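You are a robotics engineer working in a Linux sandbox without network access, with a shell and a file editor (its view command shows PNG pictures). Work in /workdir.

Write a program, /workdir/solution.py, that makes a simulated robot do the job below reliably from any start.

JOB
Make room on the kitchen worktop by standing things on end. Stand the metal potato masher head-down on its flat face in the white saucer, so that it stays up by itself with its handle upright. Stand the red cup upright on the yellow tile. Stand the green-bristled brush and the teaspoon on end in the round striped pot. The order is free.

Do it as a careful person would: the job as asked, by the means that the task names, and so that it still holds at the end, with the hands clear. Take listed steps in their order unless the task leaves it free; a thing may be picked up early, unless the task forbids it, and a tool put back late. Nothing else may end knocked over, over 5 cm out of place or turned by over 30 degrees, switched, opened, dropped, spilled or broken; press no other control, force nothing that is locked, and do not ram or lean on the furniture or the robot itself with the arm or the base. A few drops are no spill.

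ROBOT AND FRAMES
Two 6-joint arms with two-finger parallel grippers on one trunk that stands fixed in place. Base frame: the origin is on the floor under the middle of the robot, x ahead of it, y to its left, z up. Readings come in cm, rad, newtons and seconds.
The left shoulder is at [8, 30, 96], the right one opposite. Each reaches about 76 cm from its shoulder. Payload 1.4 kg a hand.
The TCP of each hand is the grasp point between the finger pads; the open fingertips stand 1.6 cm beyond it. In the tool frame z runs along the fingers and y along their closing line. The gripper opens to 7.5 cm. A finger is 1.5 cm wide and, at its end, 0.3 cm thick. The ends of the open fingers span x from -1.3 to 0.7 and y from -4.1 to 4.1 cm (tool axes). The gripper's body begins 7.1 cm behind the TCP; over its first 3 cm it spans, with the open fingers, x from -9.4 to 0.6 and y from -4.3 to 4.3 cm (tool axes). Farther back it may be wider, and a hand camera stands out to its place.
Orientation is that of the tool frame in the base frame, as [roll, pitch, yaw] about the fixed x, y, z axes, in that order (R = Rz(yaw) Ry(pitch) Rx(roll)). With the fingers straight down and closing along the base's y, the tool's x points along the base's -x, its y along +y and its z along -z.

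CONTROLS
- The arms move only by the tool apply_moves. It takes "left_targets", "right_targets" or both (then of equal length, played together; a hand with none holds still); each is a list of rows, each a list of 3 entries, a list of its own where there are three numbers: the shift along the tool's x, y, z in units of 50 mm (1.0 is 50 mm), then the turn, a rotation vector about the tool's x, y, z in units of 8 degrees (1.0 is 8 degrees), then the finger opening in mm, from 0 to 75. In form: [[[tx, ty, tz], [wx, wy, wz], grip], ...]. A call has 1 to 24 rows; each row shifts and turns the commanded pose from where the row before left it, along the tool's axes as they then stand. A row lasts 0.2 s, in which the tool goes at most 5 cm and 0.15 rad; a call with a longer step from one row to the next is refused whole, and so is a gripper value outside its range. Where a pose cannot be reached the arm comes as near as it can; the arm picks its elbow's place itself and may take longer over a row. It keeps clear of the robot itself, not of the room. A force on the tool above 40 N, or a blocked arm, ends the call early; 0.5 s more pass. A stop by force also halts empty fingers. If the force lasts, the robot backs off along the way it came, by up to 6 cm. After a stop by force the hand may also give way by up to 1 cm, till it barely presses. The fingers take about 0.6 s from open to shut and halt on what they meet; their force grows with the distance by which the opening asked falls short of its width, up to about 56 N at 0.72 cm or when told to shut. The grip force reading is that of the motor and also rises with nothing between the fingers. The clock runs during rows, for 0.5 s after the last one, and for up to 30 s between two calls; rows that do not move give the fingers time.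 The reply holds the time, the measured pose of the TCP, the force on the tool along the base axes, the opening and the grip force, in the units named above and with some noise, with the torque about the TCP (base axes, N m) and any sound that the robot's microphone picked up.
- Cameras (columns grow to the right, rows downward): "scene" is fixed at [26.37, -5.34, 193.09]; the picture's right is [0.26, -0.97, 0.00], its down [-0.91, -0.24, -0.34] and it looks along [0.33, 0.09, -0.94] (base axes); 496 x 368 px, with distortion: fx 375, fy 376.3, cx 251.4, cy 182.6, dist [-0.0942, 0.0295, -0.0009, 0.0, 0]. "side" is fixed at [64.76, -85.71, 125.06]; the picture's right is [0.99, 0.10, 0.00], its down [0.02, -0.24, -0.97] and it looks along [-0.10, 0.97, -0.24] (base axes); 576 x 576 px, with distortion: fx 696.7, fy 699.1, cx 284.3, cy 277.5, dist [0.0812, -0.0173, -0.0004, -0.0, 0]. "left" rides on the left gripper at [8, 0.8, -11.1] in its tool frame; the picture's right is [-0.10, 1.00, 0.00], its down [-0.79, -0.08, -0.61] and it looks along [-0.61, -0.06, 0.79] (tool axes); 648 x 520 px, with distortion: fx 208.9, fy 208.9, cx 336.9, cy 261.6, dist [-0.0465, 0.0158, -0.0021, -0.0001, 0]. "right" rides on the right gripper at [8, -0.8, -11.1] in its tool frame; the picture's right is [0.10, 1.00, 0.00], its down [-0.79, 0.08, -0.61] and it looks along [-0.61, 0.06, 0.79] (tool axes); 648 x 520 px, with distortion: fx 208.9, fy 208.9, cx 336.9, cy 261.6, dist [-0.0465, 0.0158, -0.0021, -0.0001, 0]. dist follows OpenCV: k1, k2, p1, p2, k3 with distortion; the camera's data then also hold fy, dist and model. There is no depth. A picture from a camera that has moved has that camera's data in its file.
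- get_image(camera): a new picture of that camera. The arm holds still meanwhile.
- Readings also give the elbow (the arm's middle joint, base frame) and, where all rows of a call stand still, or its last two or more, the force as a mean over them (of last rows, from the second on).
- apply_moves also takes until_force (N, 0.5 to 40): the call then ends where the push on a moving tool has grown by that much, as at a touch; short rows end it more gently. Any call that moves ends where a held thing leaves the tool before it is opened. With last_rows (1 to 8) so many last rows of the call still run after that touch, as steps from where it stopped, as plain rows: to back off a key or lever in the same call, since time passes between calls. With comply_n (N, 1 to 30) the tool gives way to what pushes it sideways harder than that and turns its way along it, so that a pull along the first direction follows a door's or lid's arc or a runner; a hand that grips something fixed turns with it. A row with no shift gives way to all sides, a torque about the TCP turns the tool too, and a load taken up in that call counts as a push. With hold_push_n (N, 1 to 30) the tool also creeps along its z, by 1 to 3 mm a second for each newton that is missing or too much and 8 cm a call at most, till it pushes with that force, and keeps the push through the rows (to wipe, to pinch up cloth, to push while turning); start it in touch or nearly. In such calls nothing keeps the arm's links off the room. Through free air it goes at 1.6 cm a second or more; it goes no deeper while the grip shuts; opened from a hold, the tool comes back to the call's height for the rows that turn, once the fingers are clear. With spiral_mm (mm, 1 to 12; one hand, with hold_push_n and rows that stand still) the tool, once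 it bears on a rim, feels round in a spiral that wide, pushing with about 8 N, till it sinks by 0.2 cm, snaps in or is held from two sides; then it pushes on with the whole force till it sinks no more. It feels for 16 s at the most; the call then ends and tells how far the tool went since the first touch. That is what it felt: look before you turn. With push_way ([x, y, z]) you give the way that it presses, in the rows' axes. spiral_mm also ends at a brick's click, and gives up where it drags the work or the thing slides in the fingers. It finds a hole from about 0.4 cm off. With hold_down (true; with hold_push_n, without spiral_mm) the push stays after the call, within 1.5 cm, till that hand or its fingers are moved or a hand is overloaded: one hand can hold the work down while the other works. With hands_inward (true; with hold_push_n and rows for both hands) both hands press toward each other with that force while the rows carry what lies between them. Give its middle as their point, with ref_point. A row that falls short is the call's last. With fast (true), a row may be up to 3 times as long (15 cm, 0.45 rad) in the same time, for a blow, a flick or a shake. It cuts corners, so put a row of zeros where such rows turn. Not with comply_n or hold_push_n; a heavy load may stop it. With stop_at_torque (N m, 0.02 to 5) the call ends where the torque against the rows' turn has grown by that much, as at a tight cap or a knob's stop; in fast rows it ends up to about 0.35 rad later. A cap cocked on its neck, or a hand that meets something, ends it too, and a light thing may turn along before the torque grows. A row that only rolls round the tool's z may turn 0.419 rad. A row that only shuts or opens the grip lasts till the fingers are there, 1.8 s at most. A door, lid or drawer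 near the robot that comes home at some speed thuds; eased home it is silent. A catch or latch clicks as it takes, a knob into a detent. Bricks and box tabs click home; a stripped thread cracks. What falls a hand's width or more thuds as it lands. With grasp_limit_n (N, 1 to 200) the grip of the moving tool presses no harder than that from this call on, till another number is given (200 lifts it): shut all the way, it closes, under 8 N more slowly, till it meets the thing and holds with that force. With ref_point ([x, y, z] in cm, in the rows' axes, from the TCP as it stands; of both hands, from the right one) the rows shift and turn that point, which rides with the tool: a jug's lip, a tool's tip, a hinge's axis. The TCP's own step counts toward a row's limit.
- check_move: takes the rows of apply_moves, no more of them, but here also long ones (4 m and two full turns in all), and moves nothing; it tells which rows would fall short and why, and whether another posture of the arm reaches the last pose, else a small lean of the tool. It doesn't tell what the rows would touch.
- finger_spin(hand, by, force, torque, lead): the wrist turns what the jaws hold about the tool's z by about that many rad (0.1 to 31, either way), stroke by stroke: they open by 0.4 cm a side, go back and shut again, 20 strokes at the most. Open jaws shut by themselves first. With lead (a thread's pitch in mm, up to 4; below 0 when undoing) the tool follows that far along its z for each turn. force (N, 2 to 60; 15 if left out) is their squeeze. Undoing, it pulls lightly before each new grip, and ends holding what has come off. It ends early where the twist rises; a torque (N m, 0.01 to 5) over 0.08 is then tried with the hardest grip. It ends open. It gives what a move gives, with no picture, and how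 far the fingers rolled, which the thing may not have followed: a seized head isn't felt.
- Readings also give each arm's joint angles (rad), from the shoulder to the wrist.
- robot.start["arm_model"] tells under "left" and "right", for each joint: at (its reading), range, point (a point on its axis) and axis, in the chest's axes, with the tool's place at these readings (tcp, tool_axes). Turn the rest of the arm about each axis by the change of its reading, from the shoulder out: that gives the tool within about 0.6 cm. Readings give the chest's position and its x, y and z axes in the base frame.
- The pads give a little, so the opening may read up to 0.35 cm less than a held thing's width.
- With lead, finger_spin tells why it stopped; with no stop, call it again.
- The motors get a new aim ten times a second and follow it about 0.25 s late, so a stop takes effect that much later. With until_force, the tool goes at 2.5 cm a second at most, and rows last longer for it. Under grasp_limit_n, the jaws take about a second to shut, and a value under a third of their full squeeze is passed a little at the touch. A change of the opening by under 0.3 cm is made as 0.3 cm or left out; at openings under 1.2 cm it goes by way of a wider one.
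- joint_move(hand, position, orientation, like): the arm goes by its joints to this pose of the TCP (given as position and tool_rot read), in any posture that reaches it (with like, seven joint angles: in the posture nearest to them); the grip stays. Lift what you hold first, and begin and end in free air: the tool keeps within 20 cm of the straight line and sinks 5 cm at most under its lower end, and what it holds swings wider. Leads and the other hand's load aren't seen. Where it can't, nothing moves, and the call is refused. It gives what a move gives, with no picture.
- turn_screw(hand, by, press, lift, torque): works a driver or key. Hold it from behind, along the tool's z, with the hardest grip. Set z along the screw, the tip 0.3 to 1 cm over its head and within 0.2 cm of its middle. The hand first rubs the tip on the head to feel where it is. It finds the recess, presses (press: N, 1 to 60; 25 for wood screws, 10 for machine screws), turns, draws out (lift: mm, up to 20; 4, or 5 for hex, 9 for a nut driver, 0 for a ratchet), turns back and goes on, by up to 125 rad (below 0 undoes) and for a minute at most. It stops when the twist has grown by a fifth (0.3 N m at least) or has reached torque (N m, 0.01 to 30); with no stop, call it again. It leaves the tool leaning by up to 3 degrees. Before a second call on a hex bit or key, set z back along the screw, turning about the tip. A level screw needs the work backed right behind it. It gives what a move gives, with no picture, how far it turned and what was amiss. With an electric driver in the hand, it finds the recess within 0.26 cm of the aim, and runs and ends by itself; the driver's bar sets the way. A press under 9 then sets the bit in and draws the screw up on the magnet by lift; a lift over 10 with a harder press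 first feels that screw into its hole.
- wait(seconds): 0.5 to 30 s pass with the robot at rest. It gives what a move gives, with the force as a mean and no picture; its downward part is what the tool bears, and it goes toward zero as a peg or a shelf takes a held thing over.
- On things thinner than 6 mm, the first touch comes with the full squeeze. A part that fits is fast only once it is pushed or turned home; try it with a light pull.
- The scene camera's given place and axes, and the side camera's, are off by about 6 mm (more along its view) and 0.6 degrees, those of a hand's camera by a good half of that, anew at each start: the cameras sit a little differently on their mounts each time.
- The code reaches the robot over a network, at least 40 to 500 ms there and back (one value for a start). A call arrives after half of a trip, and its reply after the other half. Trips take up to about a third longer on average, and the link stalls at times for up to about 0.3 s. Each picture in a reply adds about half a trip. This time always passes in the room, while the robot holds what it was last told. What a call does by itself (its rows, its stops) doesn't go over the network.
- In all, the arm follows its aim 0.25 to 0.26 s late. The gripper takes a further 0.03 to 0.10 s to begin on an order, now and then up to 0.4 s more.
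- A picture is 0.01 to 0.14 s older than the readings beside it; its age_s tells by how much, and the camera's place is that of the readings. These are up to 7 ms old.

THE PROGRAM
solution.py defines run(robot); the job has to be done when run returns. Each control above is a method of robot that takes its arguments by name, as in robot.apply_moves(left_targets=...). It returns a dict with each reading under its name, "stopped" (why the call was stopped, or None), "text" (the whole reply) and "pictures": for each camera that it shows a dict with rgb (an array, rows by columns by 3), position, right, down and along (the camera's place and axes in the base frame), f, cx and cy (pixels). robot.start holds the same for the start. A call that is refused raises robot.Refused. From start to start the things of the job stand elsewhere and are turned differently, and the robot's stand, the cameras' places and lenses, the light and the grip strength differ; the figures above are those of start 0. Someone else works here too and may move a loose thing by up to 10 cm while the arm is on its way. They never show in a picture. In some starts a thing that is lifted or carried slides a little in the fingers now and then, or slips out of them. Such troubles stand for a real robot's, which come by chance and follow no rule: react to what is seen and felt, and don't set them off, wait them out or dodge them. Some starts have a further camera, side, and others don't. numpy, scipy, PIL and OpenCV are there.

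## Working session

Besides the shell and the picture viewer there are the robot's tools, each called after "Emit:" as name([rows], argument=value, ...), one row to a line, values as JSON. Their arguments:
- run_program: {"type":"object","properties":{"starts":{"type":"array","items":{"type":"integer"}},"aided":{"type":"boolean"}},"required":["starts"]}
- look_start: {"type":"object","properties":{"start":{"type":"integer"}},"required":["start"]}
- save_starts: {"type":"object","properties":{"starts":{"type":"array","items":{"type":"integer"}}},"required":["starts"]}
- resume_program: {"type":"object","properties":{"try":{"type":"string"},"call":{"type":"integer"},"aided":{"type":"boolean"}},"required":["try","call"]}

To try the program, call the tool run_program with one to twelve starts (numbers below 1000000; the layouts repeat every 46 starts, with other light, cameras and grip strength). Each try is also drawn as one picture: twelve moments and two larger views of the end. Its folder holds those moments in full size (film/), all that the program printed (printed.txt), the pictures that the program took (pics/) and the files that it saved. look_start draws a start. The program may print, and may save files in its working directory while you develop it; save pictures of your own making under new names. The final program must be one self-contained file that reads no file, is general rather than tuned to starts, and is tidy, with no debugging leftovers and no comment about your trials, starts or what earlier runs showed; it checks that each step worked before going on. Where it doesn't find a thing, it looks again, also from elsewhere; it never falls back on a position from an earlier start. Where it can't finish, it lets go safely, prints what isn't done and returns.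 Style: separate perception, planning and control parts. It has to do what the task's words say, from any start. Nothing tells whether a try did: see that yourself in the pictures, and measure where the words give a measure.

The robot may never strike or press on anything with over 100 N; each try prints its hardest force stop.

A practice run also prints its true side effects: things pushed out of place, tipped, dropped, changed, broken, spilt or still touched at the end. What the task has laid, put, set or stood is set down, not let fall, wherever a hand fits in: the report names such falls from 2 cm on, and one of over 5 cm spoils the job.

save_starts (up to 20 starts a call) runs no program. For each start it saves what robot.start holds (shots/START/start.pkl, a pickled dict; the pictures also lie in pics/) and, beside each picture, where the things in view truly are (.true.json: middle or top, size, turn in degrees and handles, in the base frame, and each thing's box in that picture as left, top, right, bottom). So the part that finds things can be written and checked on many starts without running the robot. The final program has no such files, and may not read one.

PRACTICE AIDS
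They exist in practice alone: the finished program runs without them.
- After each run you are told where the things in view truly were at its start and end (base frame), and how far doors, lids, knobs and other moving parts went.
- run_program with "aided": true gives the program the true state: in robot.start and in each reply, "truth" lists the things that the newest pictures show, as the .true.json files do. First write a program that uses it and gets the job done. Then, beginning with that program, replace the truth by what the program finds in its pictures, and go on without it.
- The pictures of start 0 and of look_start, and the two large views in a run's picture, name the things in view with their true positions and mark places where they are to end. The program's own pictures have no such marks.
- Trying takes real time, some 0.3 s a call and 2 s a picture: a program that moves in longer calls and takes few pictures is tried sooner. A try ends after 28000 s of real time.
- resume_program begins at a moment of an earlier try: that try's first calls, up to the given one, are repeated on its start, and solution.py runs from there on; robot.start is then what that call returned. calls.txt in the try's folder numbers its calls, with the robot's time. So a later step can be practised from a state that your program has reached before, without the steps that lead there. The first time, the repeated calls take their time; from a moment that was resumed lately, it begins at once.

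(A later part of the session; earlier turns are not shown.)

```bash
cd /workdir; cat src/p6*.py; cat dev/logger.py
```

```text
# ======================================================================
# Perception: what is where
# ======================================================================

@dataclass(eq=False)
class Thing:
    """A shape with what is believed of it.

    play is the turn that a coarse search may be off by. pose is where it was last seen, with
    what support, and views are pictures taken since it last moved. While a hand holds it,
    grasp is its pose in that hand's tool frame. misses are holds on it that came to nothing.
    """
    shape: Shape
    play: float = 0.0
    pose: np.ndarray = None
    support: float = 0.0
    lost: bool = True
    stowed: bool = False
    views: list = field(default_factory=list)
    hand: str = None
    grasp: np.ndarray = None
    misses: list = field(default_factory=list)

    @property
    def name(self):
        return self.shape.name

    def points(self, pose=None):
        return apply(self.pose if pose is None else pose, self.shape.hull)

    def foot(self, pose=None):
        """Its lowest point."""
        return min(self.points(pose), key=lambda point: point[2])

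    def grounded(self, pose):
        """A pose raised or lowered so that the foot is at zero height."""
        return shift(-self.foot(pose)[2] * UP) @ pose

    def moved(self, pose):
        """How far it would stick out of where it is, at another pose."""
        return self.shape.distance(apply(inverse(self.pose), self.points(pose))).max()

    def lined_up(self, pose, wanted):
        """A pose moved so that its long axis and its foot are as wanted; the roll is left alone."""
        axes = [frame[:3, :3] @ self.shape.long_axis for frame in (pose, wanted)]
        pose = screw(np.r_[0, 0, 0, unit(np.cross(*axes)) * angle_between(*axes)]) @ pose
        points, goals = self.points(pose), self.points(wanted)
        lowest = goals[:, 2].min()
        aside = (goals - points)[goals[:, 2] < lowest + 0.5, :2].mean(0)
        return shift(*aside, lowest - points[:, 2].min()) @ pose

    def lose(self):
        """Its pose is no longer to be trusted, though still the best guess."""
        self.lost, self.views = True, []

    def nearest_rest(self):
        return self.shape.rests[np.argmax(self.shape.rests[:, 2, :3] @ self.pose[2, :3])]


class World:
    """Keeps track of the things."""

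    AREA = ((28, -48), (85, 48))
    # Where things can lie, from the hob's front knob: up to its edge, the sink and the tins.
    BARE = ((-14.5, -71), (33, -4.8))
    # The wall boiler, which hides some of that from the fixed camera.
    BOILER = np.stack(grid((10.5, 45), np.linspace(-85, -34, 6), (39, 75)), 1)
    TILE_TOP, SAUCER_FLOOR, POT_FLOOR, POT_RIM = 1.2, 0.45, 0.6, 11.9
    GUESSES, NEARBY = 40000, 13
    FOUND, LOST, TWO_VIEWS = 0.18, 0.06, 1.6

    def __init__(self):
        self.hob = Thing(hob_shape(), 1 * DEG)
        self.pot = Thing(pot_shape())
        self.saucer = Thing(saucer_shape())
        self.tile = Thing(tile_shape(), 8 * DEG)
        self.masher = Thing(masher_shape(), 20 * DEG)
        self.cup = Thing(cup_shape(), 25 * DEG)
        self.brush = Thing(brush_shape(), 8 * DEG)
        self.spoon = Thing(spoon_shape(), 4 * DEG)
        self.loose = [self.pot, self.saucer, self.tile, self.masher, self.cup, self.brush, self.spoon]
        self.random = np.random.default_rng(0)

    def standing(self):
        return [thing for thing in self.loose if thing.pose is not None and not thing.hand]

    def bare(self):
        """Two corners of the free part of the worktop."""
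        return np.array(self.BARE) + self.hob.pose[:2, 3]

    def screens(self, *seen):
        """Balls that stand for the bulky things, other than those that are to be seen."""
        return [(apply(thing.pose, height * UP), radius)
                for thing, height, radius in ((self.pot, 5.9, 6.5), (self.cup, 3, 3.9))
                if not (thing.lost or thing in seen)]

    def _fit(self, thing, views):
        return Fit([Sight(view, thing.shape, screens=self.screens(thing)) for view in views])

    def _settle(self, thing, fit):
        """The believed pose, moved a little along the worktop to fit."""
        pivot = shift(origin(thing.pose))
        return fit.refine(pivot, inverse(pivot) @ thing.pose, np.r_[0.2, 0.2, 0, 0, 0, thing.play / 4])

    def _height(self, thing, places):
        """Height of what a thing would rest on at some places."""
        height = np.full(len(places), WORKTOP)
        for base, radius, top in ((self.tile, 5, self.TILE_TOP), (self.saucer, 3, self.SAUCER_FLOOR)):
            if base.pose is not None and thing in (self.cup, self.masher):
                height += top * (np.linalg.norm(places - base.pose[:2, 3], axis=1) < radius)
        return height

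    def _others(self, thing):
        return [other for other in self.standing() if not (other.lost or other is thing)]

    def _elbow_room(self, thing, poses):
        """How far most of a thing would be from the others, and from the worktop's edge."""
        points = apply(poses, thing.shape.hull)
        gaps = [other.shape.distance(apply(inverse(other.pose), points)) for other in self._others(thing)]
        return np.median(gaps + [points[..., 0] - self.bare()[0, 0]], -1).min(0)

    def _guesses(self, thing, views, radius):
        """Pivots and resting poses for a thing, within a radius of where it was."""
        low, high = self.AREA if self.hob.lost else self.bare()
        rests = thing.shape.rests if thing.pose is not None else thing.shape.rests[:1]
        if thing is self.spoon:
            mosaic = Mosaic(views, low + (1.2, 0), high, [other.points() for other in self._others(thing)])
            pivots, scores = mosaic.matches(thing.shape, 30)
            scores *= np.clip(self._elbow_room(thing, pivots) / 3, 0, 1) ** 0.5
            if thing.pose is not None:
                scores *= apart(pivots, thing.pose) < radius
            note("mosaic", pivots[np.argsort(-scores)[:3]], np.sort(scores)[::-1][:3])
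            pivots = pivots[scores > max(0.3, 0.85 * scores.max())]
        else:
            places = self.random.uniform(low, high, (self.GUESSES * len(rests), 2))
            if thing.pose is not None:
                places = places[np.linalg.norm(places - thing.pose[:2, 3], axis=1) < radius]
            places = places[:self.GUESSES]
            headings = (thing.play > 2 * DEG) * self.random.uniform(-np.pi, np.pi, len(places))
            pivots = shift(*places.T, self._height(thing, places)) @ turn("z", headings)
        return pivots, rests[np.arange(len(pivots)) % len(rests)]

    def _search(self, thing, views, radius):
        """The likeliest pose of a thing, how much of it is seen and its support; None if too weak."""
        pivots, tails = self._guesses(thing, views, radius)
        if not len(pivots):
            return None
        fit = self._fit(thing, sorted(views, key=lambda view: view.camera in HANDS))
        pose = fit.search(pivots, tails, np.r_[0.7, 0.7, 0, 0, 0, thing.play])
        seen, support = fit.focused(pose, 5).quality(pose)
        note("search", thing.name, pose, seen, support)
        if thing in (self.spoon, self.brush) and self._elbow_room(thing, pose) < 0.8:
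            return None
        return (pose, seen, support) if seen > 0.7 and support * np.sqrt(seen) > self.FOUND else None

    def _find(self, thing, fresh):
        """Search for a lost thing, the farther afield the longer it has been missed.

        One view of it gives a place to keep clear of. It takes two to trust that.
        """
        thing.views = merged(fresh, thing.views)
        found = self._search(thing, thing.views, self.NEARBY + 3 * len(thing.views))
        if found:
            thing.pose, seen, thing.support = found
            if seen > self.TWO_VIEWS:
                thing.lost = thing.stowed = False

    def _follow(self, thing, fresh, closely):
        """Check that a thing is still where it was; if closely, refine that with all its views."""
        fit = self._fit(thing, fresh).focused(thing.pose, 3)
        seen, support = fit.quality(thing.pose)
        if seen < 0.4 or support > self.LOST and not closely:
            return
        pose = self._settle(thing, fit)
        support = fit.quality(pose)[1]
        note("follow", thing.name, pose, seen, support)
        suspect = closely and (support < 0.7 * thing.support or thing is self.spoon)
        rival = suspect and support > self.LOST and self._search(thing, fresh, self.NEARBY)
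        if support < self.LOST or rival and rival[2] > 1.4 * support and thing.moved(rival[0]) > 1:
            thing.lose()
        elif closely:
            thing.views = merged(fresh, thing.views)
            thing.pose = self._settle(thing, self._fit(thing, thing.views).focused(thing.pose, 5))
            note("follow", thing.name, thing.pose, 0, 0)

    def update(self, fresh, wanted):
        """Follow the wanted things closely, and make sure of the others.

        Little shows of what stands in the pot; it is searched for on the worktop around.
        """
        if self.hob.lost:
            self._find(self.hob, fresh)
        for view in fresh:
            if view.camera not in HANDS and self.hob.pose is not None:
                view.hide_block(self.BOILER + origin(self.hob.pose))
        for thing in self.loose:
            if thing.hand:
                continue
            if thing.lost and (thing in wanted or thing in (self.pot, self.masher)):
                self._find(thing, fresh)
            elif thing.lost:
                thing.views = merged(fresh, thing.views)
            elif not thing.stowed:
                self._follow(thing, fresh, thing in wanted)
            elif thing in wanted:
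                stray = self._search(thing, fresh, 2 * self.NEARBY)
                if stray and stray[1] > self.TWO_VIEWS:
                    thing.lose()

    def above_rim(self, points):
        """Whether points are not hidden in the pot."""
        aside = np.linalg.norm(points[:, :2] - self.pot.pose[:2, 3], axis=1)
        return (aside > 6) | (points[:, 2] > WORKTOP + self.POT_RIM + 0.5)

    def set_down(self, thing):
        """Note that a thing has left the hand, and where that will bring it to rest."""
        points = thing.points()
        at_rim = points[np.abs(points[:, 2] - WORKTOP - self.POT_RIM).argmin()]
        in_mouth = np.linalg.norm(at_rim[:2] - self.pot.pose[:2, 3]) < 3.3
        upright = abs(thing.pose[2, 0]) > 0.8
        thing.hand, thing.stowed = None, in_mouth and upright and thing in (self.spoon, self.brush)
        if not thing.stowed:
            rest = thing.nearest_rest()
            level = levelled(thing.pose @ inverse(rest))
            level[2, 3] = self._height(thing, level[None, :2, 3])[0]
            thing.pose = level @ rest
        for touched in self.standing():
            if apart(touched.pose, thing.pose) < 6:
                touched.views = []

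    def _fit_aloft(self, thing, views, frame, backdrop):
        """A fit for a thing that is clear of the worktop, with poses given in a frame."""
        return Fit([Sight(view, thing.shape, frame, self.screens(thing), False,
                          backdrop if view.camera == backdrop.camera else None) for view in views])

    def stance(self, thing, views, backdrop):
        """The pose of a thing that was let go of in the saucer, where it may lean."""
        foot = levelled(thing.pose)
        foot[2, 3] = WORKTOP + self.SAUCER_FLOOR
        spread = np.r_[0.5, 0.5, 0.15, np.array([5, 4, 3]) * DEG]
        guesses = screw(self.random.normal(size=(4000, 6)) * spread)
        return foot @ self._fit_aloft(thing, views, foot, backdrop).best_near(guesses, spread / 3)

    def in_place(self, thing):
        """Whether a thing has been seen to stand where the job wants it."""
        if thing.lost or thing.hand:
            return False
        if thing in (self.spoon, self.brush):
            return thing.stowed
        base, reach = (self.saucer, 1.5) if thing is self.masher else (self.tile, 2.8)
        if base.lost or thing.pose[2, 2] < 0.99:
            return False
        return np.abs(apply(inverse(base.pose), origin(thing.pose))[:2]).max() < reach

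    def _seats(self, thing, width):
        """The grasp as believed, or as it may be if the spoon's flat handle has rolled over."""
        if thing is not self.spoon or (width < 0.35) == (abs(thing.grasp[1, 2]) > 0.7):
            return thing.grasp[None]
        axis = thing.shape.edges[:, 0]
        pivot = shift(axis[np.linalg.norm(apply(thing.grasp, axis) - UP, axis=1).argmin()])
        return thing.grasp @ pivot @ turn("x", np.array([90, -90]) * DEG) @ inverse(pivot)

    def follow_grasp(self, thing, views, backdrop, tool, width):
        """Measure how a held thing sits in the hand.

        It may have slid or turned between the pads, and the brush may be caught askew.
        """
        fit = self._fit_aloft(thing, views, tool, backdrop)
        spread = np.r_[0.25, 0.15, 0.25, np.array([1, 2, 1]) * DEG]
        slid, askew = (2.5, 0.1, 1.5, DEG, 15 * DEG, DEG), (0.5, 0.2, 0.5, 10 * DEG, 5 * DEG, 10 * DEG)
        seats, best = self._seats(thing, width), None
        for scatter in [1.5 * spread, slid] + [askew] * (thing is self.brush):
            guesses = (screw(self.random.normal(size=(3000, 1, 6)) * scatter) @ seats).reshape(-1, 4, 4)
            loose = thing.shape.distance(apply(inverse(guesses), 0.5 * UP))
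            rival = fit.best_near(guesses[loose < loose.min() + 1.2], spread)
            if best is None or fit.score(rival, 1.2) > 1.15 * max(fit.score(best, 1.2), 0) + 3:
                best = rival
        seen, support = fit.quality(best)
        note("grasp", thing.name, tool @ best, seen, support, unscrew(best @ inverse(thing.grasp)),
             tool @ thing.grasp, tool @ seats[0], tool @ best, fit.score(seats[0], 1.2), fit.score(best, 1.2))
        if seen > 0.3 and support > self.LOST:
            thing.grasp = best


class Eyes:
    """Takes pictures, calibrates with them and tells the world."""

    def __init__(self, robot, motion):
        self.robot, self.motion = robot, motion
        self.world = World()
        self.lenses = {hand: View(hand, robot.start["pictures"][hand]) for hand in HANDS}
        self.calibration = Calibration({hand: inverse(motion.aim[hand]) @ self.lenses[hand].given
                                        for hand in HANDS})
        for hand in HANDS:
            self._hide_hand(self.lenses[hand])
        self.woods = {camera: [np.float32([5.15, 0.15, 0.2])] for camera in HANDS + ("scene",)}
        self.postures = {hand: Arm(hand).outlooks() for hand in HANDS}
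        self.recent = []

    def balls(self, hand):
        links = self.calibration.arms[hand].links(self.motion.joints[hand])
        return Body.centres(links, self.motion.width[hand])

    def tool(self, hand):
        return self.calibration.arms[hand].tool(self.motion.joints[hand])

    def _hide_hand(self, view):
        camera = inverse(self.calibration.mount(view.camera))
        blocks = Body.blocks(self.motion.width[view.camera])
        view.hidden |= view.shadow(apply(camera, block) for block in blocks)

    def picture(self, camera):
        """A new view; a hand's is taken again if its arm had not come to rest."""
        for _ in range(3):
            reply = self.robot.get_image(camera=camera)
            view = View(camera, reply["pictures"][camera])
            self.calibration.place(view)
            if camera not in HANDS or self.motion.rests_at(camera, view.joints):
                break
        for hand in HANDS:
            part = Body.LINKS if hand == camera else slice(None)
            view.hide_balls(self.balls(hand)[part], Body.RADII[part] + 0.3)
        if camera in HANDS:
            self._hide_hand(view)
        view.balance(np.median(self.woods[camera], 0))
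        self.woods[camera].append(view.wood)
        self.calibration.add(view)
        self.recent.append(view)
        note("picture", camera, view, reply.get("truth"))
        return view

    def _measure_fingertips(self, hand):
        """Tell the calibration where a hand's camera sees the open fingers."""
        view = copy.copy(self.lenses[hand])
        shots = [other.rgb for other in self.calibration.views if other.camera == hand]
        view.rgb = np.mean(shots, 0).astype(np.uint8)
        view.pose, view.hidden = self.calibration.mounts[hand], np.zeros_like(view.hidden)
        fit = Fit([Sight(view, fingers_shape())])
        tip = 1.6 * UP
        pose = fit.refine(np.eye(4), np.eye(4), np.r_[np.full(3, 0.3), np.zeros(3)],
                          (5, 4, 3, 2, 1.5, 1.2, 1.2), 300)
        note("fingers", hand, pose, *fit.quality(pose))
        if fit.quality(pose)[1] > 2 * World.LOST:
            self.calibration.fingertips[hand] = tip, apply(inverse(view.pose) @ pose, tip)

    def calibrate(self):
        """The first calibration and search, from varied pictures taken with open hands."""
        for hand in HANDS:
            self._measure_fingertips(hand)
        self.calibration.adjust([0.05, 0.03, 0.02, 0.01, 0.006, 0.004, 0.003, 0.003])
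        self.world.update(list(self.recent), self.world.loose)

    def look(self, cameras, *wanted):
        """Take pictures and bring the world up to date."""
        while self.recent:
            self.recent.pop().cache = None
        known = len(self.calibration.views)
        fresh = [self.picture(camera) for camera in cameras]
        if len(self.calibration.views) > known:
            self.calibration.adjust([0.006, 0.003])
            for view in fresh:
                self.calibration.place(view)
        for thing in self.world.loose:
            if thing.hand:
                thing.pose = self.tool(thing.hand) @ thing.grasp
        self.world.update(fresh, wanted)
        self.recent += [view for thing in self.world.loose for view in thing.views]
        return fresh


# ---- dev only
import pickle as _pk, time as _tm, traceback as _tb, resource as _rs, os as _os
_F=[open('log0.pkl','wb')]; _T0=_tm.time(); _CAP=750
class _Cap(BaseException): pass
def note(kind,*a):
    if kind=='picture':
        c,v,t=a; a=(c,dict(given=v.given,pose=v.pose,joints=v.joints,focal=v.focal,centre=v.centre,dist=v.dist,wood=v.wood,hidden=np.packbits(v.hidden),jpg=cv2.imencode('.png',v.rgb,[cv2.IMWRITE_PNG_COMPRESSION,1])[1]),t)
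    if kind=='move': a=a[:3]+({**{k:x for k,x in a[3].items() if k!='pictures'},'wall':_tm.time()-_T0},)
    if kind=='plan': a=a[:2]+(vars(a[2]),)+a[3:]
    if _F[-1].tell()>35e6: _F.append(open(f'log{len(_F)}.pkl','wb'))
    _pk.dump((kind,_tm.process_time(),a),_F[-1]); _F[-1].flush()
    if kind=='move' and (a[3]['time']>_CAP or _os.path.exists('/workdir/STOP')): raise _Cap
def run(robot):
    cv2.setNumThreads(1)
    j=Job(robot); C=j.eyes.calibration; adj=C.adjust
    def adjust(t):
        adj(t); note('cal',C.errors,[v.pose for v in C.views],len(C.matches),C.mounts)
    C.adjust=adjust
    try: j.run()
    except _Cap: print('CAP')
    finally: print('cpu',round(_tm.process_time()),'MB',_rs.getrusage(0).ru_maxrss//1024,'wall',round(_tm.time()-_T0))
```

```bash
cd /workdir/dev; export OMP_NUM_THREADS=1 OPENBLAS_NUM_THREADS=1; cat mc2.py; ls ../runs; python3 mc2.py 016 018 2>&1 | tail -50
```

```text
from lg import *
for run in sys.argv[1:]:
    T={};held=None;sa=None;grasp=None;o='';on=False;prev=None
    for kind,cpu,a in events(run):
        if kind=='move':
            last={h:readpose(a[3],h) for h in HANDS}; t=a[3]['time']
            if on and grasp is not None and a[0]==held and a[2]>0:
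                tool=arms[held].tool(Arm(held).joints(last[held])); prevtool=arms[held].tool(Arm(held).joints(prev[held]))
                P=prevtool@grasp
                o+=f" | down {f1(origin(P)-origin(sa),2)} lean {f1(P[:2,2]/DEG)} opened d{f1(origin(tool)-origin(prevtool),2)}"; on=False
            prev=last
        if kind=='cal': arms={h:Arm(h,a[0][Calibration.SPAN[h]][:12]) for h in HANDS}
        if kind=='gripped' and a[0]=='masher' and not o: held=a[1]; on=True
        if kind=='picture':
            for e in a[2] or []:
                if 'centre' in e: T[e['name']]=e
        if kind in('follow','search') and a[0]=='saucer': sa=a[1]
        if kind=='grasp' and a[0]=='masher' and on:
            tool=arms[held].tool(Arm(held).joints(last[held])); grasp=inverse(tool)@a[1]
            o=f"{held[0]} gz {origin(inverse(grasp))[2]:.0f} yaw {np.arctan2(a[1][1,0],a[1][0,0])/DEG:.0f}"
            if T: o+=f" e_saucer {f1((origin(sa)-T[NAMES['saucer']]['centre'])[:2],2)} e_mid {f1(apply(a[1],MID['masher'])-T[NAMES['masher']]['centre'],2)} tilt {T[NAMES['masher']].get('tilt',0):.0f}"
            o+=f" foot {f1((origin(a[1])-origin(sa))[:2],2)} lean {f1(a[1][:2,2]/DEG)}"
        if kind=='lean' and 'LEAN' not in o:
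            o+=f" LEAN {f1(np.ravel(a[0])[:2]/DEG)}"
            if T: m=T[NAMES['masher']]; o+=f" true {f1(np.subtract(m['centre'],T[NAMES['saucer']]['centre'])[:2])} t{m.get('tilt',0):.0f}"
    print(run[-3:],o)
004_start2
005_start13
005_start3
005_start7
006_start10
006_start9
007_start0
008_start12
008_start18
008_start3
008_start5
009_start0
009_start1
009_start11
009_start4
009_start6
009_start8
010_start6
011_start46
011_start47
011_start52
011_start57
011_start68
011_start90
012_start114
012_start115
012_start136
012_start92
012_start93
012_start99
013_start184
013_start185
013_start191
013_start195
013_start206
013_start228
014_start232
014_start251
014_start258
014_start259
014_start263
014_start271
015_start232
016_start279
016_start281
016_start285
016_start286
016_start288
016_start289
016_start290
016_start291
018_start292
018_start293
018_start294
018_start295
018_start296
018_start300
018_start301
018_start302
016 l gz 17 yaw -5 e_saucer -0.17 -0.03 e_mid 0.12 0.27 -0.62 tilt 1 foot -0.01 0.03 lean -0.4 -0.2 | down 0.02 -0.01 0.44 lean -0.5 -0.1 opened d0.15 0.13 0.46 LEAN 0.3 -0.7 true -0.2 -0.3 t0
018 l gz 16 yaw -6 e_saucer 0.15 -0.05 e_mid 0.11 0.31 -0.51 tilt 0 foot -0.20 0.16 lean 0.3 -0.4 | down -0.10 -0.03 0.06 lean -0.1 0.0 opened d0.07 0.06 0.42 LEAN -0.1 -0.7 true 0.0 -0.4 t0
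```

```bash
cd /workdir/dev; export OMP_NUM_THREADS=1 OPENBLAS_NUM_THREADS=1; python3 mc2.py $(ls ../runs | grep -E '^01[68]') 2>&1 | tail -20; cat ../src/p2_shapes.py | sed -n 1,254p
```

```text
279 l gz 19 yaw -3 e_saucer 0.36 -0.35 e_mid 0.50 0.02 -0.31 tilt 2 foot -0.35 -0.59 lean 1.2 2.8 | down 0.03 -0.09 0.15 lean -0.6 0.1 opened d0.00 -0.00 0.46 LEAN 1.3 0.2 true 0.1 0.1 t0
281 l gz 17 yaw -5 e_saucer -0.17 -0.03 e_mid 0.12 0.27 -0.62 tilt 1 foot -0.01 0.03 lean -0.4 -0.2 | down 0.02 -0.01 0.44 lean -0.5 -0.1 opened d0.15 0.13 0.46 LEAN 0.3 -0.7 true -0.2 -0.3 t0
285 l gz 16 yaw 173 e_saucer -0.20 -0.12 e_mid -0.06 0.23 -0.36 tilt 2 foot -0.15 0.44 lean -0.1 -1.2 | down 0.04 0.07 0.03 lean -0.3 0.1 opened d0.08 -0.08 0.26 LEAN 0.3 -0.9 true 0.2 -0.3 t0
286 l gz 20 yaw 5 e_saucer -0.13 0.09 e_mid 0.22 0.34 -0.54 tilt 2 foot -0.06 -0.06 lean 0.0 0.5 | down 0.26 0.04 0.81 lean -1.2 0.1 opened d0.01 -0.12 0.29 LEAN 0.6 -0.4 true 0.1 -0.7 t0
288 l gz 16 yaw 1 e_saucer 0.09 0.09 e_mid 0.15 0.06 -0.27 tilt 0 foot -0.02 0.10 lean 0.3 -1.0 | down -0.16 -0.05 0.24 lean -0.0 -0.1 opened d0.16 0.04 0.37 LEAN 0.0 -0.2 true -0.1 -0.1 t0
289 l gz 20 yaw -2 e_saucer -0.10 -0.21 e_mid 0.10 -0.12 0.11 tilt 3 foot -0.21 0.12 lean 0.1 -1.0 | down -0.11 -0.10 0.57 lean -0.5 0.1 opened d0.04 0.07 0.53 LEAN 1.8 -1.1 true 0.1 0.0 t0
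290 l gz 21 yaw 173 e_saucer -0.11 -0.28 e_mid 0.23 -0.04 -0.55 tilt 1 foot 0.03 0.57 lean -0.8 -1.8 | down 0.03 -0.01 0.60 lean -0.8 0.2 opened d0.04 0.06 0.40 LEAN 0.4 -0.3 true -0.2 -0.5 t0
291 l gz 16 yaw 2 e_saucer 0.20 -0.03 e_mid 0.29 0.17 -0.35 tilt 1 foot -0.35 0.42 lean 0.6 -1.4 | down 0.04 -0.01 0.25 lean -0.8 0.2 opened d0.16 0.01 0.51 LEAN 0.3 -0.7 true 0.1 -0.3 t0
292 l gz 17 yaw -174 e_saucer -0.17 -0.35 e_mid 0.40 -0.11 -0.57 tilt 1 foot -0.06 0.24 lean -0.3 -0.8 | down -0.05 -0.08 0.37 lean -0.8 0.4 opened d0.11 -0.08 0.52 LEAN 0.7 6.3 true -0.5 1.1 t6
293 l gz 16 yaw 175 e_saucer 0.04 -0.00 e_mid -0.09 0.14 -0.39 tilt 1 foot -0.07 0.17 lean -0.7 -0.5 | down 0.03 -0.11 0.44 lean -0.5 0.2 opened d0.09 0.03 0.56 LEAN -3.4 0.2 true -0.6 -0.5 t3
294 l gz 17 yaw -3 e_saucer -0.14 0.03 e_mid -0.16 0.48 0.02 tilt 2 foot -0.26 -0.42 lean 0.2 2.0 | down -0.01 -0.02 0.59 lean -0.4 0.0 opened d0.01 -0.08 0.48 LEAN -0.0 -0.7 true 0.4 0.1 t0
295 l gz 17 yaw 176 e_saucer 0.29 -0.18 e_mid 0.52 0.32 -0.35 tilt 1 foot -0.23 -0.53 lean 1.1 1.4 | down 0.09 -0.01 1.23 lean -1.2 0.1 opened d0.03 -0.00 0.58 LEAN 0.3 -0.4 true 0.0 -0.4 t0
296 l gz 16 yaw -178 e_saucer -0.21 0.02 e_mid 0.15 0.35 -0.54 tilt 1 foot -0.25 0.17 lean 0.0 -0.2 | down 0.01 -0.04 -0.00 lean -0.0 0.1 opened d0.04 -0.05 0.40 LEAN 1.0 -0.1 true -0.1 -0.5 t0
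300 l gz 16 yaw -5 e_saucer 0.11 -0.40 e_mid 0.22 -0.06 -0.42 tilt 1 foot -0.22 0.35 lean -0.3 -1.7 | down 0.02 -0.07 0.33 lean -0.5 0.0 opened d-0.02 -0.01 0.13 LEAN -0.0 0.1 true -0.1 -0.9 t0
301 l gz 16 yaw -6 e_saucer 0.15 -0.05 e_mid 0.11 0.31 -0.51 tilt 0 foot -0.20 0.16 lean 0.3 -0.4 | down -0.10 -0.03 0.06 lean -0.1 0.0 opened d0.07 0.06 0.42 LEAN -0.1 -0.7 true 0.0 -0.4 t0
302 l gz 16 yaw 4 e_saucer 0.03 -0.52 e_mid -0.00 0.01 -0.23 tilt 1 foot -0.17 0.04 lean 0.2 -0.1 | down -0.11 -0.00 0.31 lean -0.3 -0.1 opened d0.07 -0.00 0.51 LEAN 0.5 -0.5 true 0.2 -0.6 t0
# ======================================================================
# Shapes of the things and of the robot
# ======================================================================

def line(*corners, step=1.0):
    """Points along a polyline and its direction there. Further columns are carried along."""
    corners = np.array(corners, float)
    runs = np.diff(corners[:, :3], axis=0)
    marks = np.r_[0, np.cumsum(np.linalg.norm(runs, axis=1))]
    count = max(1, round(marks[-1] / step))
    at = (np.arange(count) + 0.5) * marks[-1] / count
    points = np.stack([np.interp(at, marks, column) for column in corners.T], 1)
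    return points, unit(runs[np.searchsorted(marks, at) - 1])


def ring(radius, z, count, x=0.0):
    angles = 2 * np.pi * (np.arange(count) + 0.5) / count
    out = np.stack([np.cos(angles), np.sin(angles), 0 * angles], 1)
    return out * radius + [x, 0, z], np.cross(UP, out)


def box(x, y, z, step):
    """Outline of a level rectangle, counter-clockwise."""
    return line((x, y, z), (-x, y, z), (-x, -y, z), (x, -y, z), (x, y, z), step=step)


def facing(tangents, slope):
    """Outward normals of a level outline, raised by slope; zero where seen from all sides."""
    if slope is None:
        return 0 * tangents
    return np.cross(tangents, UP) * np.cos(slope * DEG) + UP * np.sin(slope * DEG)


def crease(curve, slope=None):
    """Edge probes on a sharp edge: point, tangent, two half axes (none) and normal."""
    points, tangents = curve
    return np.stack([points, tangents, 0 * points, 0 * points, facing(tangents, slope)], 1)


def rod(curve, thin, normal=0):
    """Edge probes on both outlines of a rod; its points carry half width and half thickness."""
    points, tangents = curve
    across = unit(np.cross(tangents, thin))
    axes = [across * points[:, 3:4], np.cross(across, tangents) * points[:, 4:5], 0 * across + normal]
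    return np.concatenate([np.stack([points[:, :3], side * tangents] + axes, 1)
                           for side in (1, -1)])


def spots(colour, *curves, slope=None, normal=0):
    """Colour probes: the colour's name, points and normals."""
    return (colour, np.concatenate([points[:, :3] for points, _ in curves]),
            facing(np.concatenate([tangents for _, tangents in curves]), slope) + normal)


def lathe(*profile):
    """Dense points on a body of revolution, from (radius, z) corners."""
    points = line(*[(r, 0, z) for r, z in profile], step=0.25)[0]
    return np.concatenate([ring(r, z, 4 + int(r * 25))[0] for r, _, z in points])


def strip(*corners, thin):
    """Dense points in a rod; its corners carry half width and half thickness."""
    points, tangents = line(*corners, step=0.2)
    across = unit(np.cross(tangents, thin))
    return np.concatenate([points[:, :3] + a * across * points[:, 3:4]
                           + b * np.cross(across, tangents) * points[:, 4:5]
                           for a in np.linspace(-1, 1, 1 + 2 * int(4 * points[:, 3].max() + 1))
                           for b in (-1, 1)])


class Shape:
    """A thing in its own frame, whose origin is where it rests on the worktop.

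    edges and spots are probes to find it with, solid is a cloud of points that fills it,
    and rests are the ways it can lie, the usual one first.
    """
    CELL, BORDER = 0.25, 5.0

    def __init__(self, name, edges, spots=(), solid=(), rests=(np.eye(4),)):
        self.name, self.spots, self.rests = name, spots, np.array(rests)
        self.edges = np.concatenate(edges).astype(np.float32)
        self.middle = (self.edges[:, 0].min(0) + self.edges[:, 0].max(0)) / 2
        if solid:
            cloud = np.concatenate(solid)
            self.corner = cloud.min(0) - self.BORDER
            cells = np.rint((cloud - self.corner) / self.CELL).astype(int)
            empty = np.ones(cells.max(0) + int(self.BORDER / self.CELL), bool)
            empty[tuple(cells.T)] = False
            self.distances = (ndimage.distance_transform_edt(empty) * self.CELL).astype(np.float32)
            self.hull = self._spread_out(cloud, 40)
            self.long_axis = np.eye(3)[np.ptp(cloud, axis=0).argmax()]

    @staticmethod
    def _spread_out(cloud, count):
        chosen, gaps = [], np.linalg.norm(cloud - cloud.mean(0), axis=1)
        for _ in range(count):
            chosen.append(cloud[gaps.argmax()])
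            gaps = np.minimum(gaps if len(chosen) > 1 else np.inf,
                              np.linalg.norm(cloud - chosen[-1], axis=1))
        return np.array(chosen)

    def distance(self, points):
        """Distance from the thing to points given in its frame."""
        cells = np.ascontiguousarray((points.reshape(-1, 3) - self.corner).T, np.float32) / self.CELL
        inside = np.clip(cells, 0, np.float32(self.distances.shape)[:, None] - 1)
        near = self.distances[tuple((inside + 0.5).astype(np.int32))]
        return (near + np.sqrt(np.sum((cells - inside) ** 2, 0)) * self.CELL).reshape(points.shape[:-1])


def masher_shape():
    handle = (0, 0, 7.5, 0.8, 0.22), (0, 0, 24.5, 0.8, 0.22)
    wires = [(x, 0, z, 0.22, 0.22) for x, z in ((-2.85, 0.7), (0, 7.4), (2.85, 0.7))]
    eye = [(1.13 * np.sin(a), 0, 25.7 - 1.13 * np.cos(a), 0.17, 0.17)
           for a in np.linspace(0, 2 * np.pi, 9)]
    plate = (-3.3, 0, 0.15, 1.75, 0.15), (3.3, 0, 0.15, 1.75, 0.15)
    return Shape(
        "masher",
        [rod(line(*handle, step=1.4), Y), rod(line(*wires, step=1.4), Y), rod(line(*eye), Y),
         crease(box(3.3, 1.75, 0.15, 1.0))],
        [spots("steel", line(*handle, step=2.5)), spots("dark", box(2.3, 0.9, 0.3, 2.2))],
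        [strip(*handle, thin=Y), strip(*wires, thin=Y), strip(*eye, thin=Y), strip(*plate, thin=UP)],
        [np.eye(4), shift(0, 12, 1.75) @ turn("x", 93.4 * DEG),
         shift(12, 0, 3.3) @ turn("y", -94.5 * DEG)])


def cup_shape():
    body = (0, 0, 0.5, 2.78, 2.78), (0, 0, 5.9, 3.25, 3.25)
    handle = [(x, 0, z, 0.5, 0.5) for x, z in ((3.3, 5.0), (5.2, 5.0), (6.2, 4.4), (6.5, 3.3),
                                               (6.1, 2.1), (5.0, 1.45), (3.0, 1.3))]
    return Shape(
        "cup",
        [rod(line(*body), Y), rod(line(*handle), Y, X + UP), crease(ring(2.97, 5.92, 20)),
         crease(ring(3.22, 5.95, 16), 150), crease(ring(2.68, 0.2, 16), -15)],
        [spots("red", ring(3.1, 4.6, 8), ring(2.85, 1.8, 8), slope=-5),
         spots("red", line(*handle[:4], step=0.9), normal=X + UP),
         spots("pale", ring(1.8, 5.9, 5), slope=90)],
        [lathe((0, 0), (2.65, 0), (3.2, 6)), strip(*handle, thin=Y)],
        [np.eye(4)] + [shift(0, 0, 2.6) @ turn("y", 84.3 * DEG) @ turn("z", side * 65 * DEG)
                       for side in (1, -1)])


def spoon_shape():
    handle = [(-7, 0, 0.12, 0.33, 0.1), (-5.5, 0, 0.18, 0.38, 0.1), (-4, 0, 0.35, 0.36, 0.1),
              (-2, 0, 0.7, 0.3, 0.1), (0, 0, 1.0, 0.22, 0.1), (2.3, 0, 1.3, 0.18, 0.1)]
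    angles = np.linspace(0, 2 * np.pi, 17)
    rim = np.stack([4.72 - 2.3 * np.cos(angles), -1.45 * np.sin(angles),
                    1.05 + 0.25 * np.cos(angles)], 1)
    bowl = [(x, 0, 0.65, y, 0.3 * y) for x, y, _ in rim[8:] * (1, 1, 0)]
    return Shape(
        "teaspoon",
        [rod(line(*handle, step=0.8), UP), crease(line(*rim[1:-1], step=0.7)),
         crease(line((-7, 0.1, 0.12), (-7, -0.1, 0.12)))],
        [],
        [strip(*handle, thin=UP), strip(*bowl, thin=UP)])


def brush_shape():
    handle = [(-10.3, 0, 0.55, 0.85, 0.5), (-7.5, 0, 0.55, 0.95, 0.5), (-3, 0, 0.55, 0.8, 0.5),
              (1, 0, 0.55, 0.95, 0.5), (4.3, 0, 0.55, 1.25, 0.5)]
    head = (4.3, 0, 0.55, 1.7, 0.55), (10.3, 0, 0.55, 1.75, 0.45)
    return Shape(
        "brush",
        [rod(line(*handle), UP), rod(line(*head), UP),
         crease(line((4.3, -1.2, 0.8), (4.3, 1.2, 0.8), step=0.6)),
         crease(line((10.3, -1.4, 0.55), (10.3, 1.4, 0.55), step=0.7)),
         crease(line((-10.3, -0.5, 0.55), (-10.3, 0.5, 0.55), step=0.5))],
        [spots("green", *[line((4.5, y, 0.7), (10.1, y, 0.7), step=1.4) for y in (-0.9, 0.9)])],
        [strip(*handle, thin=UP), strip(*head, thin=UP)])


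def pot_shape():
    wall = ((3.6, 0), (4.0, 1.1), (5.3, 2.4), (6.0, 4.0), (6.3, 5.8), (5.9, 8.1), (5.5, 9.2),
            (4.9, 10.1), (3.7, 11.5), (3.3, 11.9), (2.9, 11.7))
    stripes = ((3.2, 11.95, None), (3.7, 11.55, 50), (4.9, 10.1, 35), (5.5, 9.15, 25),
               (5.8, 8.1, 15), (5.9, 3.9, -15))
    return Shape(
        "pot",
        [crease(ring(r, z, 16), slope) for r, z, slope in stripes],
        [spots("yellow", ring(4.3, 10.85, 10), slope=45),
         spots("red", ring(5.2, 9.7, 8), ring(6.15, 7, 8), slope=20)],
        [lathe(*wall)])


def saucer_shape():
    return Shape(
        "saucer",
        [crease(ring(6.5, 1.0, 40)), crease(ring(3.8, 0.4, 8))],
        [spots("white", ring(5.5, 1.2, 10), ring(2.2, 0.5, 4)), spots("wood", ring(8.5, 0, 8))],
        [lathe((0, 0.4), (3.75, 0.4), (4.9, 1.2), (6.5, 1.6))])


def tile_shape():
    return Shape(
        "tile",
        [crease(box(5.2, 5.2, 1.2, 1.0))],
        [spots("yellow", box(4.3, 4.3, 1.2, 2.2)), spots("wood", ring(9.5, 0, 6))],
        [strip((-5.25, 0, 0.6, 5.25, 0.55), (5.25, 0, 0.6, 5.25, 0.55), thin=UP)])


def hob_shape():
    """The row of knobs, from the front one on, with the hob's and the worktop's edges."""
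    knobs = (0, 12, 24)
    return Shape(
        "hob",
        [rod(line((x, 0, 1, 1.6, 1.6), (x, 0, 3.2, 1.5, 1.5), step=0.7), Y) for x in knobs]
        + [crease(line((-5, -5, 0.3), (30, -5, 0.3), step=3)),
           crease(line((-14.7, -60, 0), (-14.7, 10, 0), step=4))],
        [spots("dark", *[ring(0.6, 2.2, 3, x) for x in knobs]),
         spots("white", line((-5, -3.4, 0.6), (29, -3.4, 0.6), step=6)),
         spots("wood", line((-11, -20, 0), (-11, 10, 0), step=6))])


def fingers_shape():
    """The open fingers' outlines toward the hand's camera, in the tool frame."""
    outline = np.array([(-4.1, 3.75, -3.65), (-0.45, 3.75, 1.25), (0.45, 3.8, 1.58),
                        (0.47, 4.05, 1.55), (0.75, 4.36, -1.55), (1.1, 5.75, -5.7)])
    return Shape("fingers", [crease(line(*outline * (1, side, 1), step=0.3)) for side in (1, -1)])


class Body:
    """Balls (x, y, z, radius) that fill an arm, in the frames of its links."""
    UPPER = [(0, 0, z, 3.5) for z in (15, 20)] + [(0, 0, 26.4, 4.8)]
    FORE = [(-4.5, 0, 3, 4.2)] + [(-6, 0, z, 3.2) for z in (8, 12, 16, 20)]
    WRIST = [(0, 0, 0, 4.5), (0, 0, 7.4, 3.8), (-6.6, 0, 7.4, 4.2)]
    HAND = ([(-4.4, 0, z, 3.2) for z in (-9, -12.5)] + [(-8, 0, -10, 2.4)]
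            + [(x, y, -7.6, 1.9) for x in (-0.8, -4.4, -8) for y in (-3.2, 0, 3.2)]
            + [(x, 0, -11.4, 1.2) for x in (0.5, 3, 5.5)] + [(8.5, 0, -11.6, 2.1)])
    # Balls (x, z, radius) that lie behind a finger's pad, from the tip on.
    FINGER = np.array([(0, 1.15, 0.45), (0.1, 0.3, 0.55), (-0.9, 0, 0.55), (0.1, -0.9, 0.7),
                       (-1.9, -1.3, 0.7), (0, -2.4, 0.95), (-3.4, -2.9, 0.95), (-0.2, -4.3, 1.3),
                       (-5.6, -4.4, 1.1), (-0.3, -6, 1.4), (-8.4, -5.7, 1.3)])
    RADII = np.r_[np.array(UPPER + FORE + WRIST + HAND)[:, 3], np.tile(FINGER[:, 2], 2)]
    LINKS = slice(0, len(UPPER + FORE + WRIST))
    FINGERS = slice(-2 * len(FINGER), None)

    @classmethod
    def centres(cls, links, opening):
        """The balls' centres, for the links' poses."""
        x, z, radius = cls.FINGER.T
        fingers = [np.stack([x, side * (opening / 2 + radius), z], 1) for side in (1, -1)]
        parts = [np.array(part)[:, :3] for part in (cls.UPPER, cls.FORE, cls.WRIST, cls.HAND)]
        parts[-1] = np.concatenate([parts[-1]] + fingers)
        return np.concatenate([apply(link, part) for link, part in zip(links, parts)], -2)

    @staticmethod
    def blocks(opening):
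        """Corners of convex blocks that hold what a hand's camera sees of the hand."""
        finger = np.array([(0.6, 0, 1.7), (-0.6, 0, 1.5), (0.6, 0.4, 1.7), (1.2, 2.3, -5.4),
                           (1.2, 2.3, -6.6), (1.2, 0, -6.6), (-6, 0, -6), (-5, 2, -7)])
        return [(finger + (0, opening / 2, 0)) * (1, side, 1) for side in (1, -1)] + [
            np.stack(grid((1.1, -9), (-4.6, 4.6), (-5.9, -8.4)), 1),
            np.stack(grid((-1.5, -6), (-2.8, 2.8), (-8, -15)), 1)]
```

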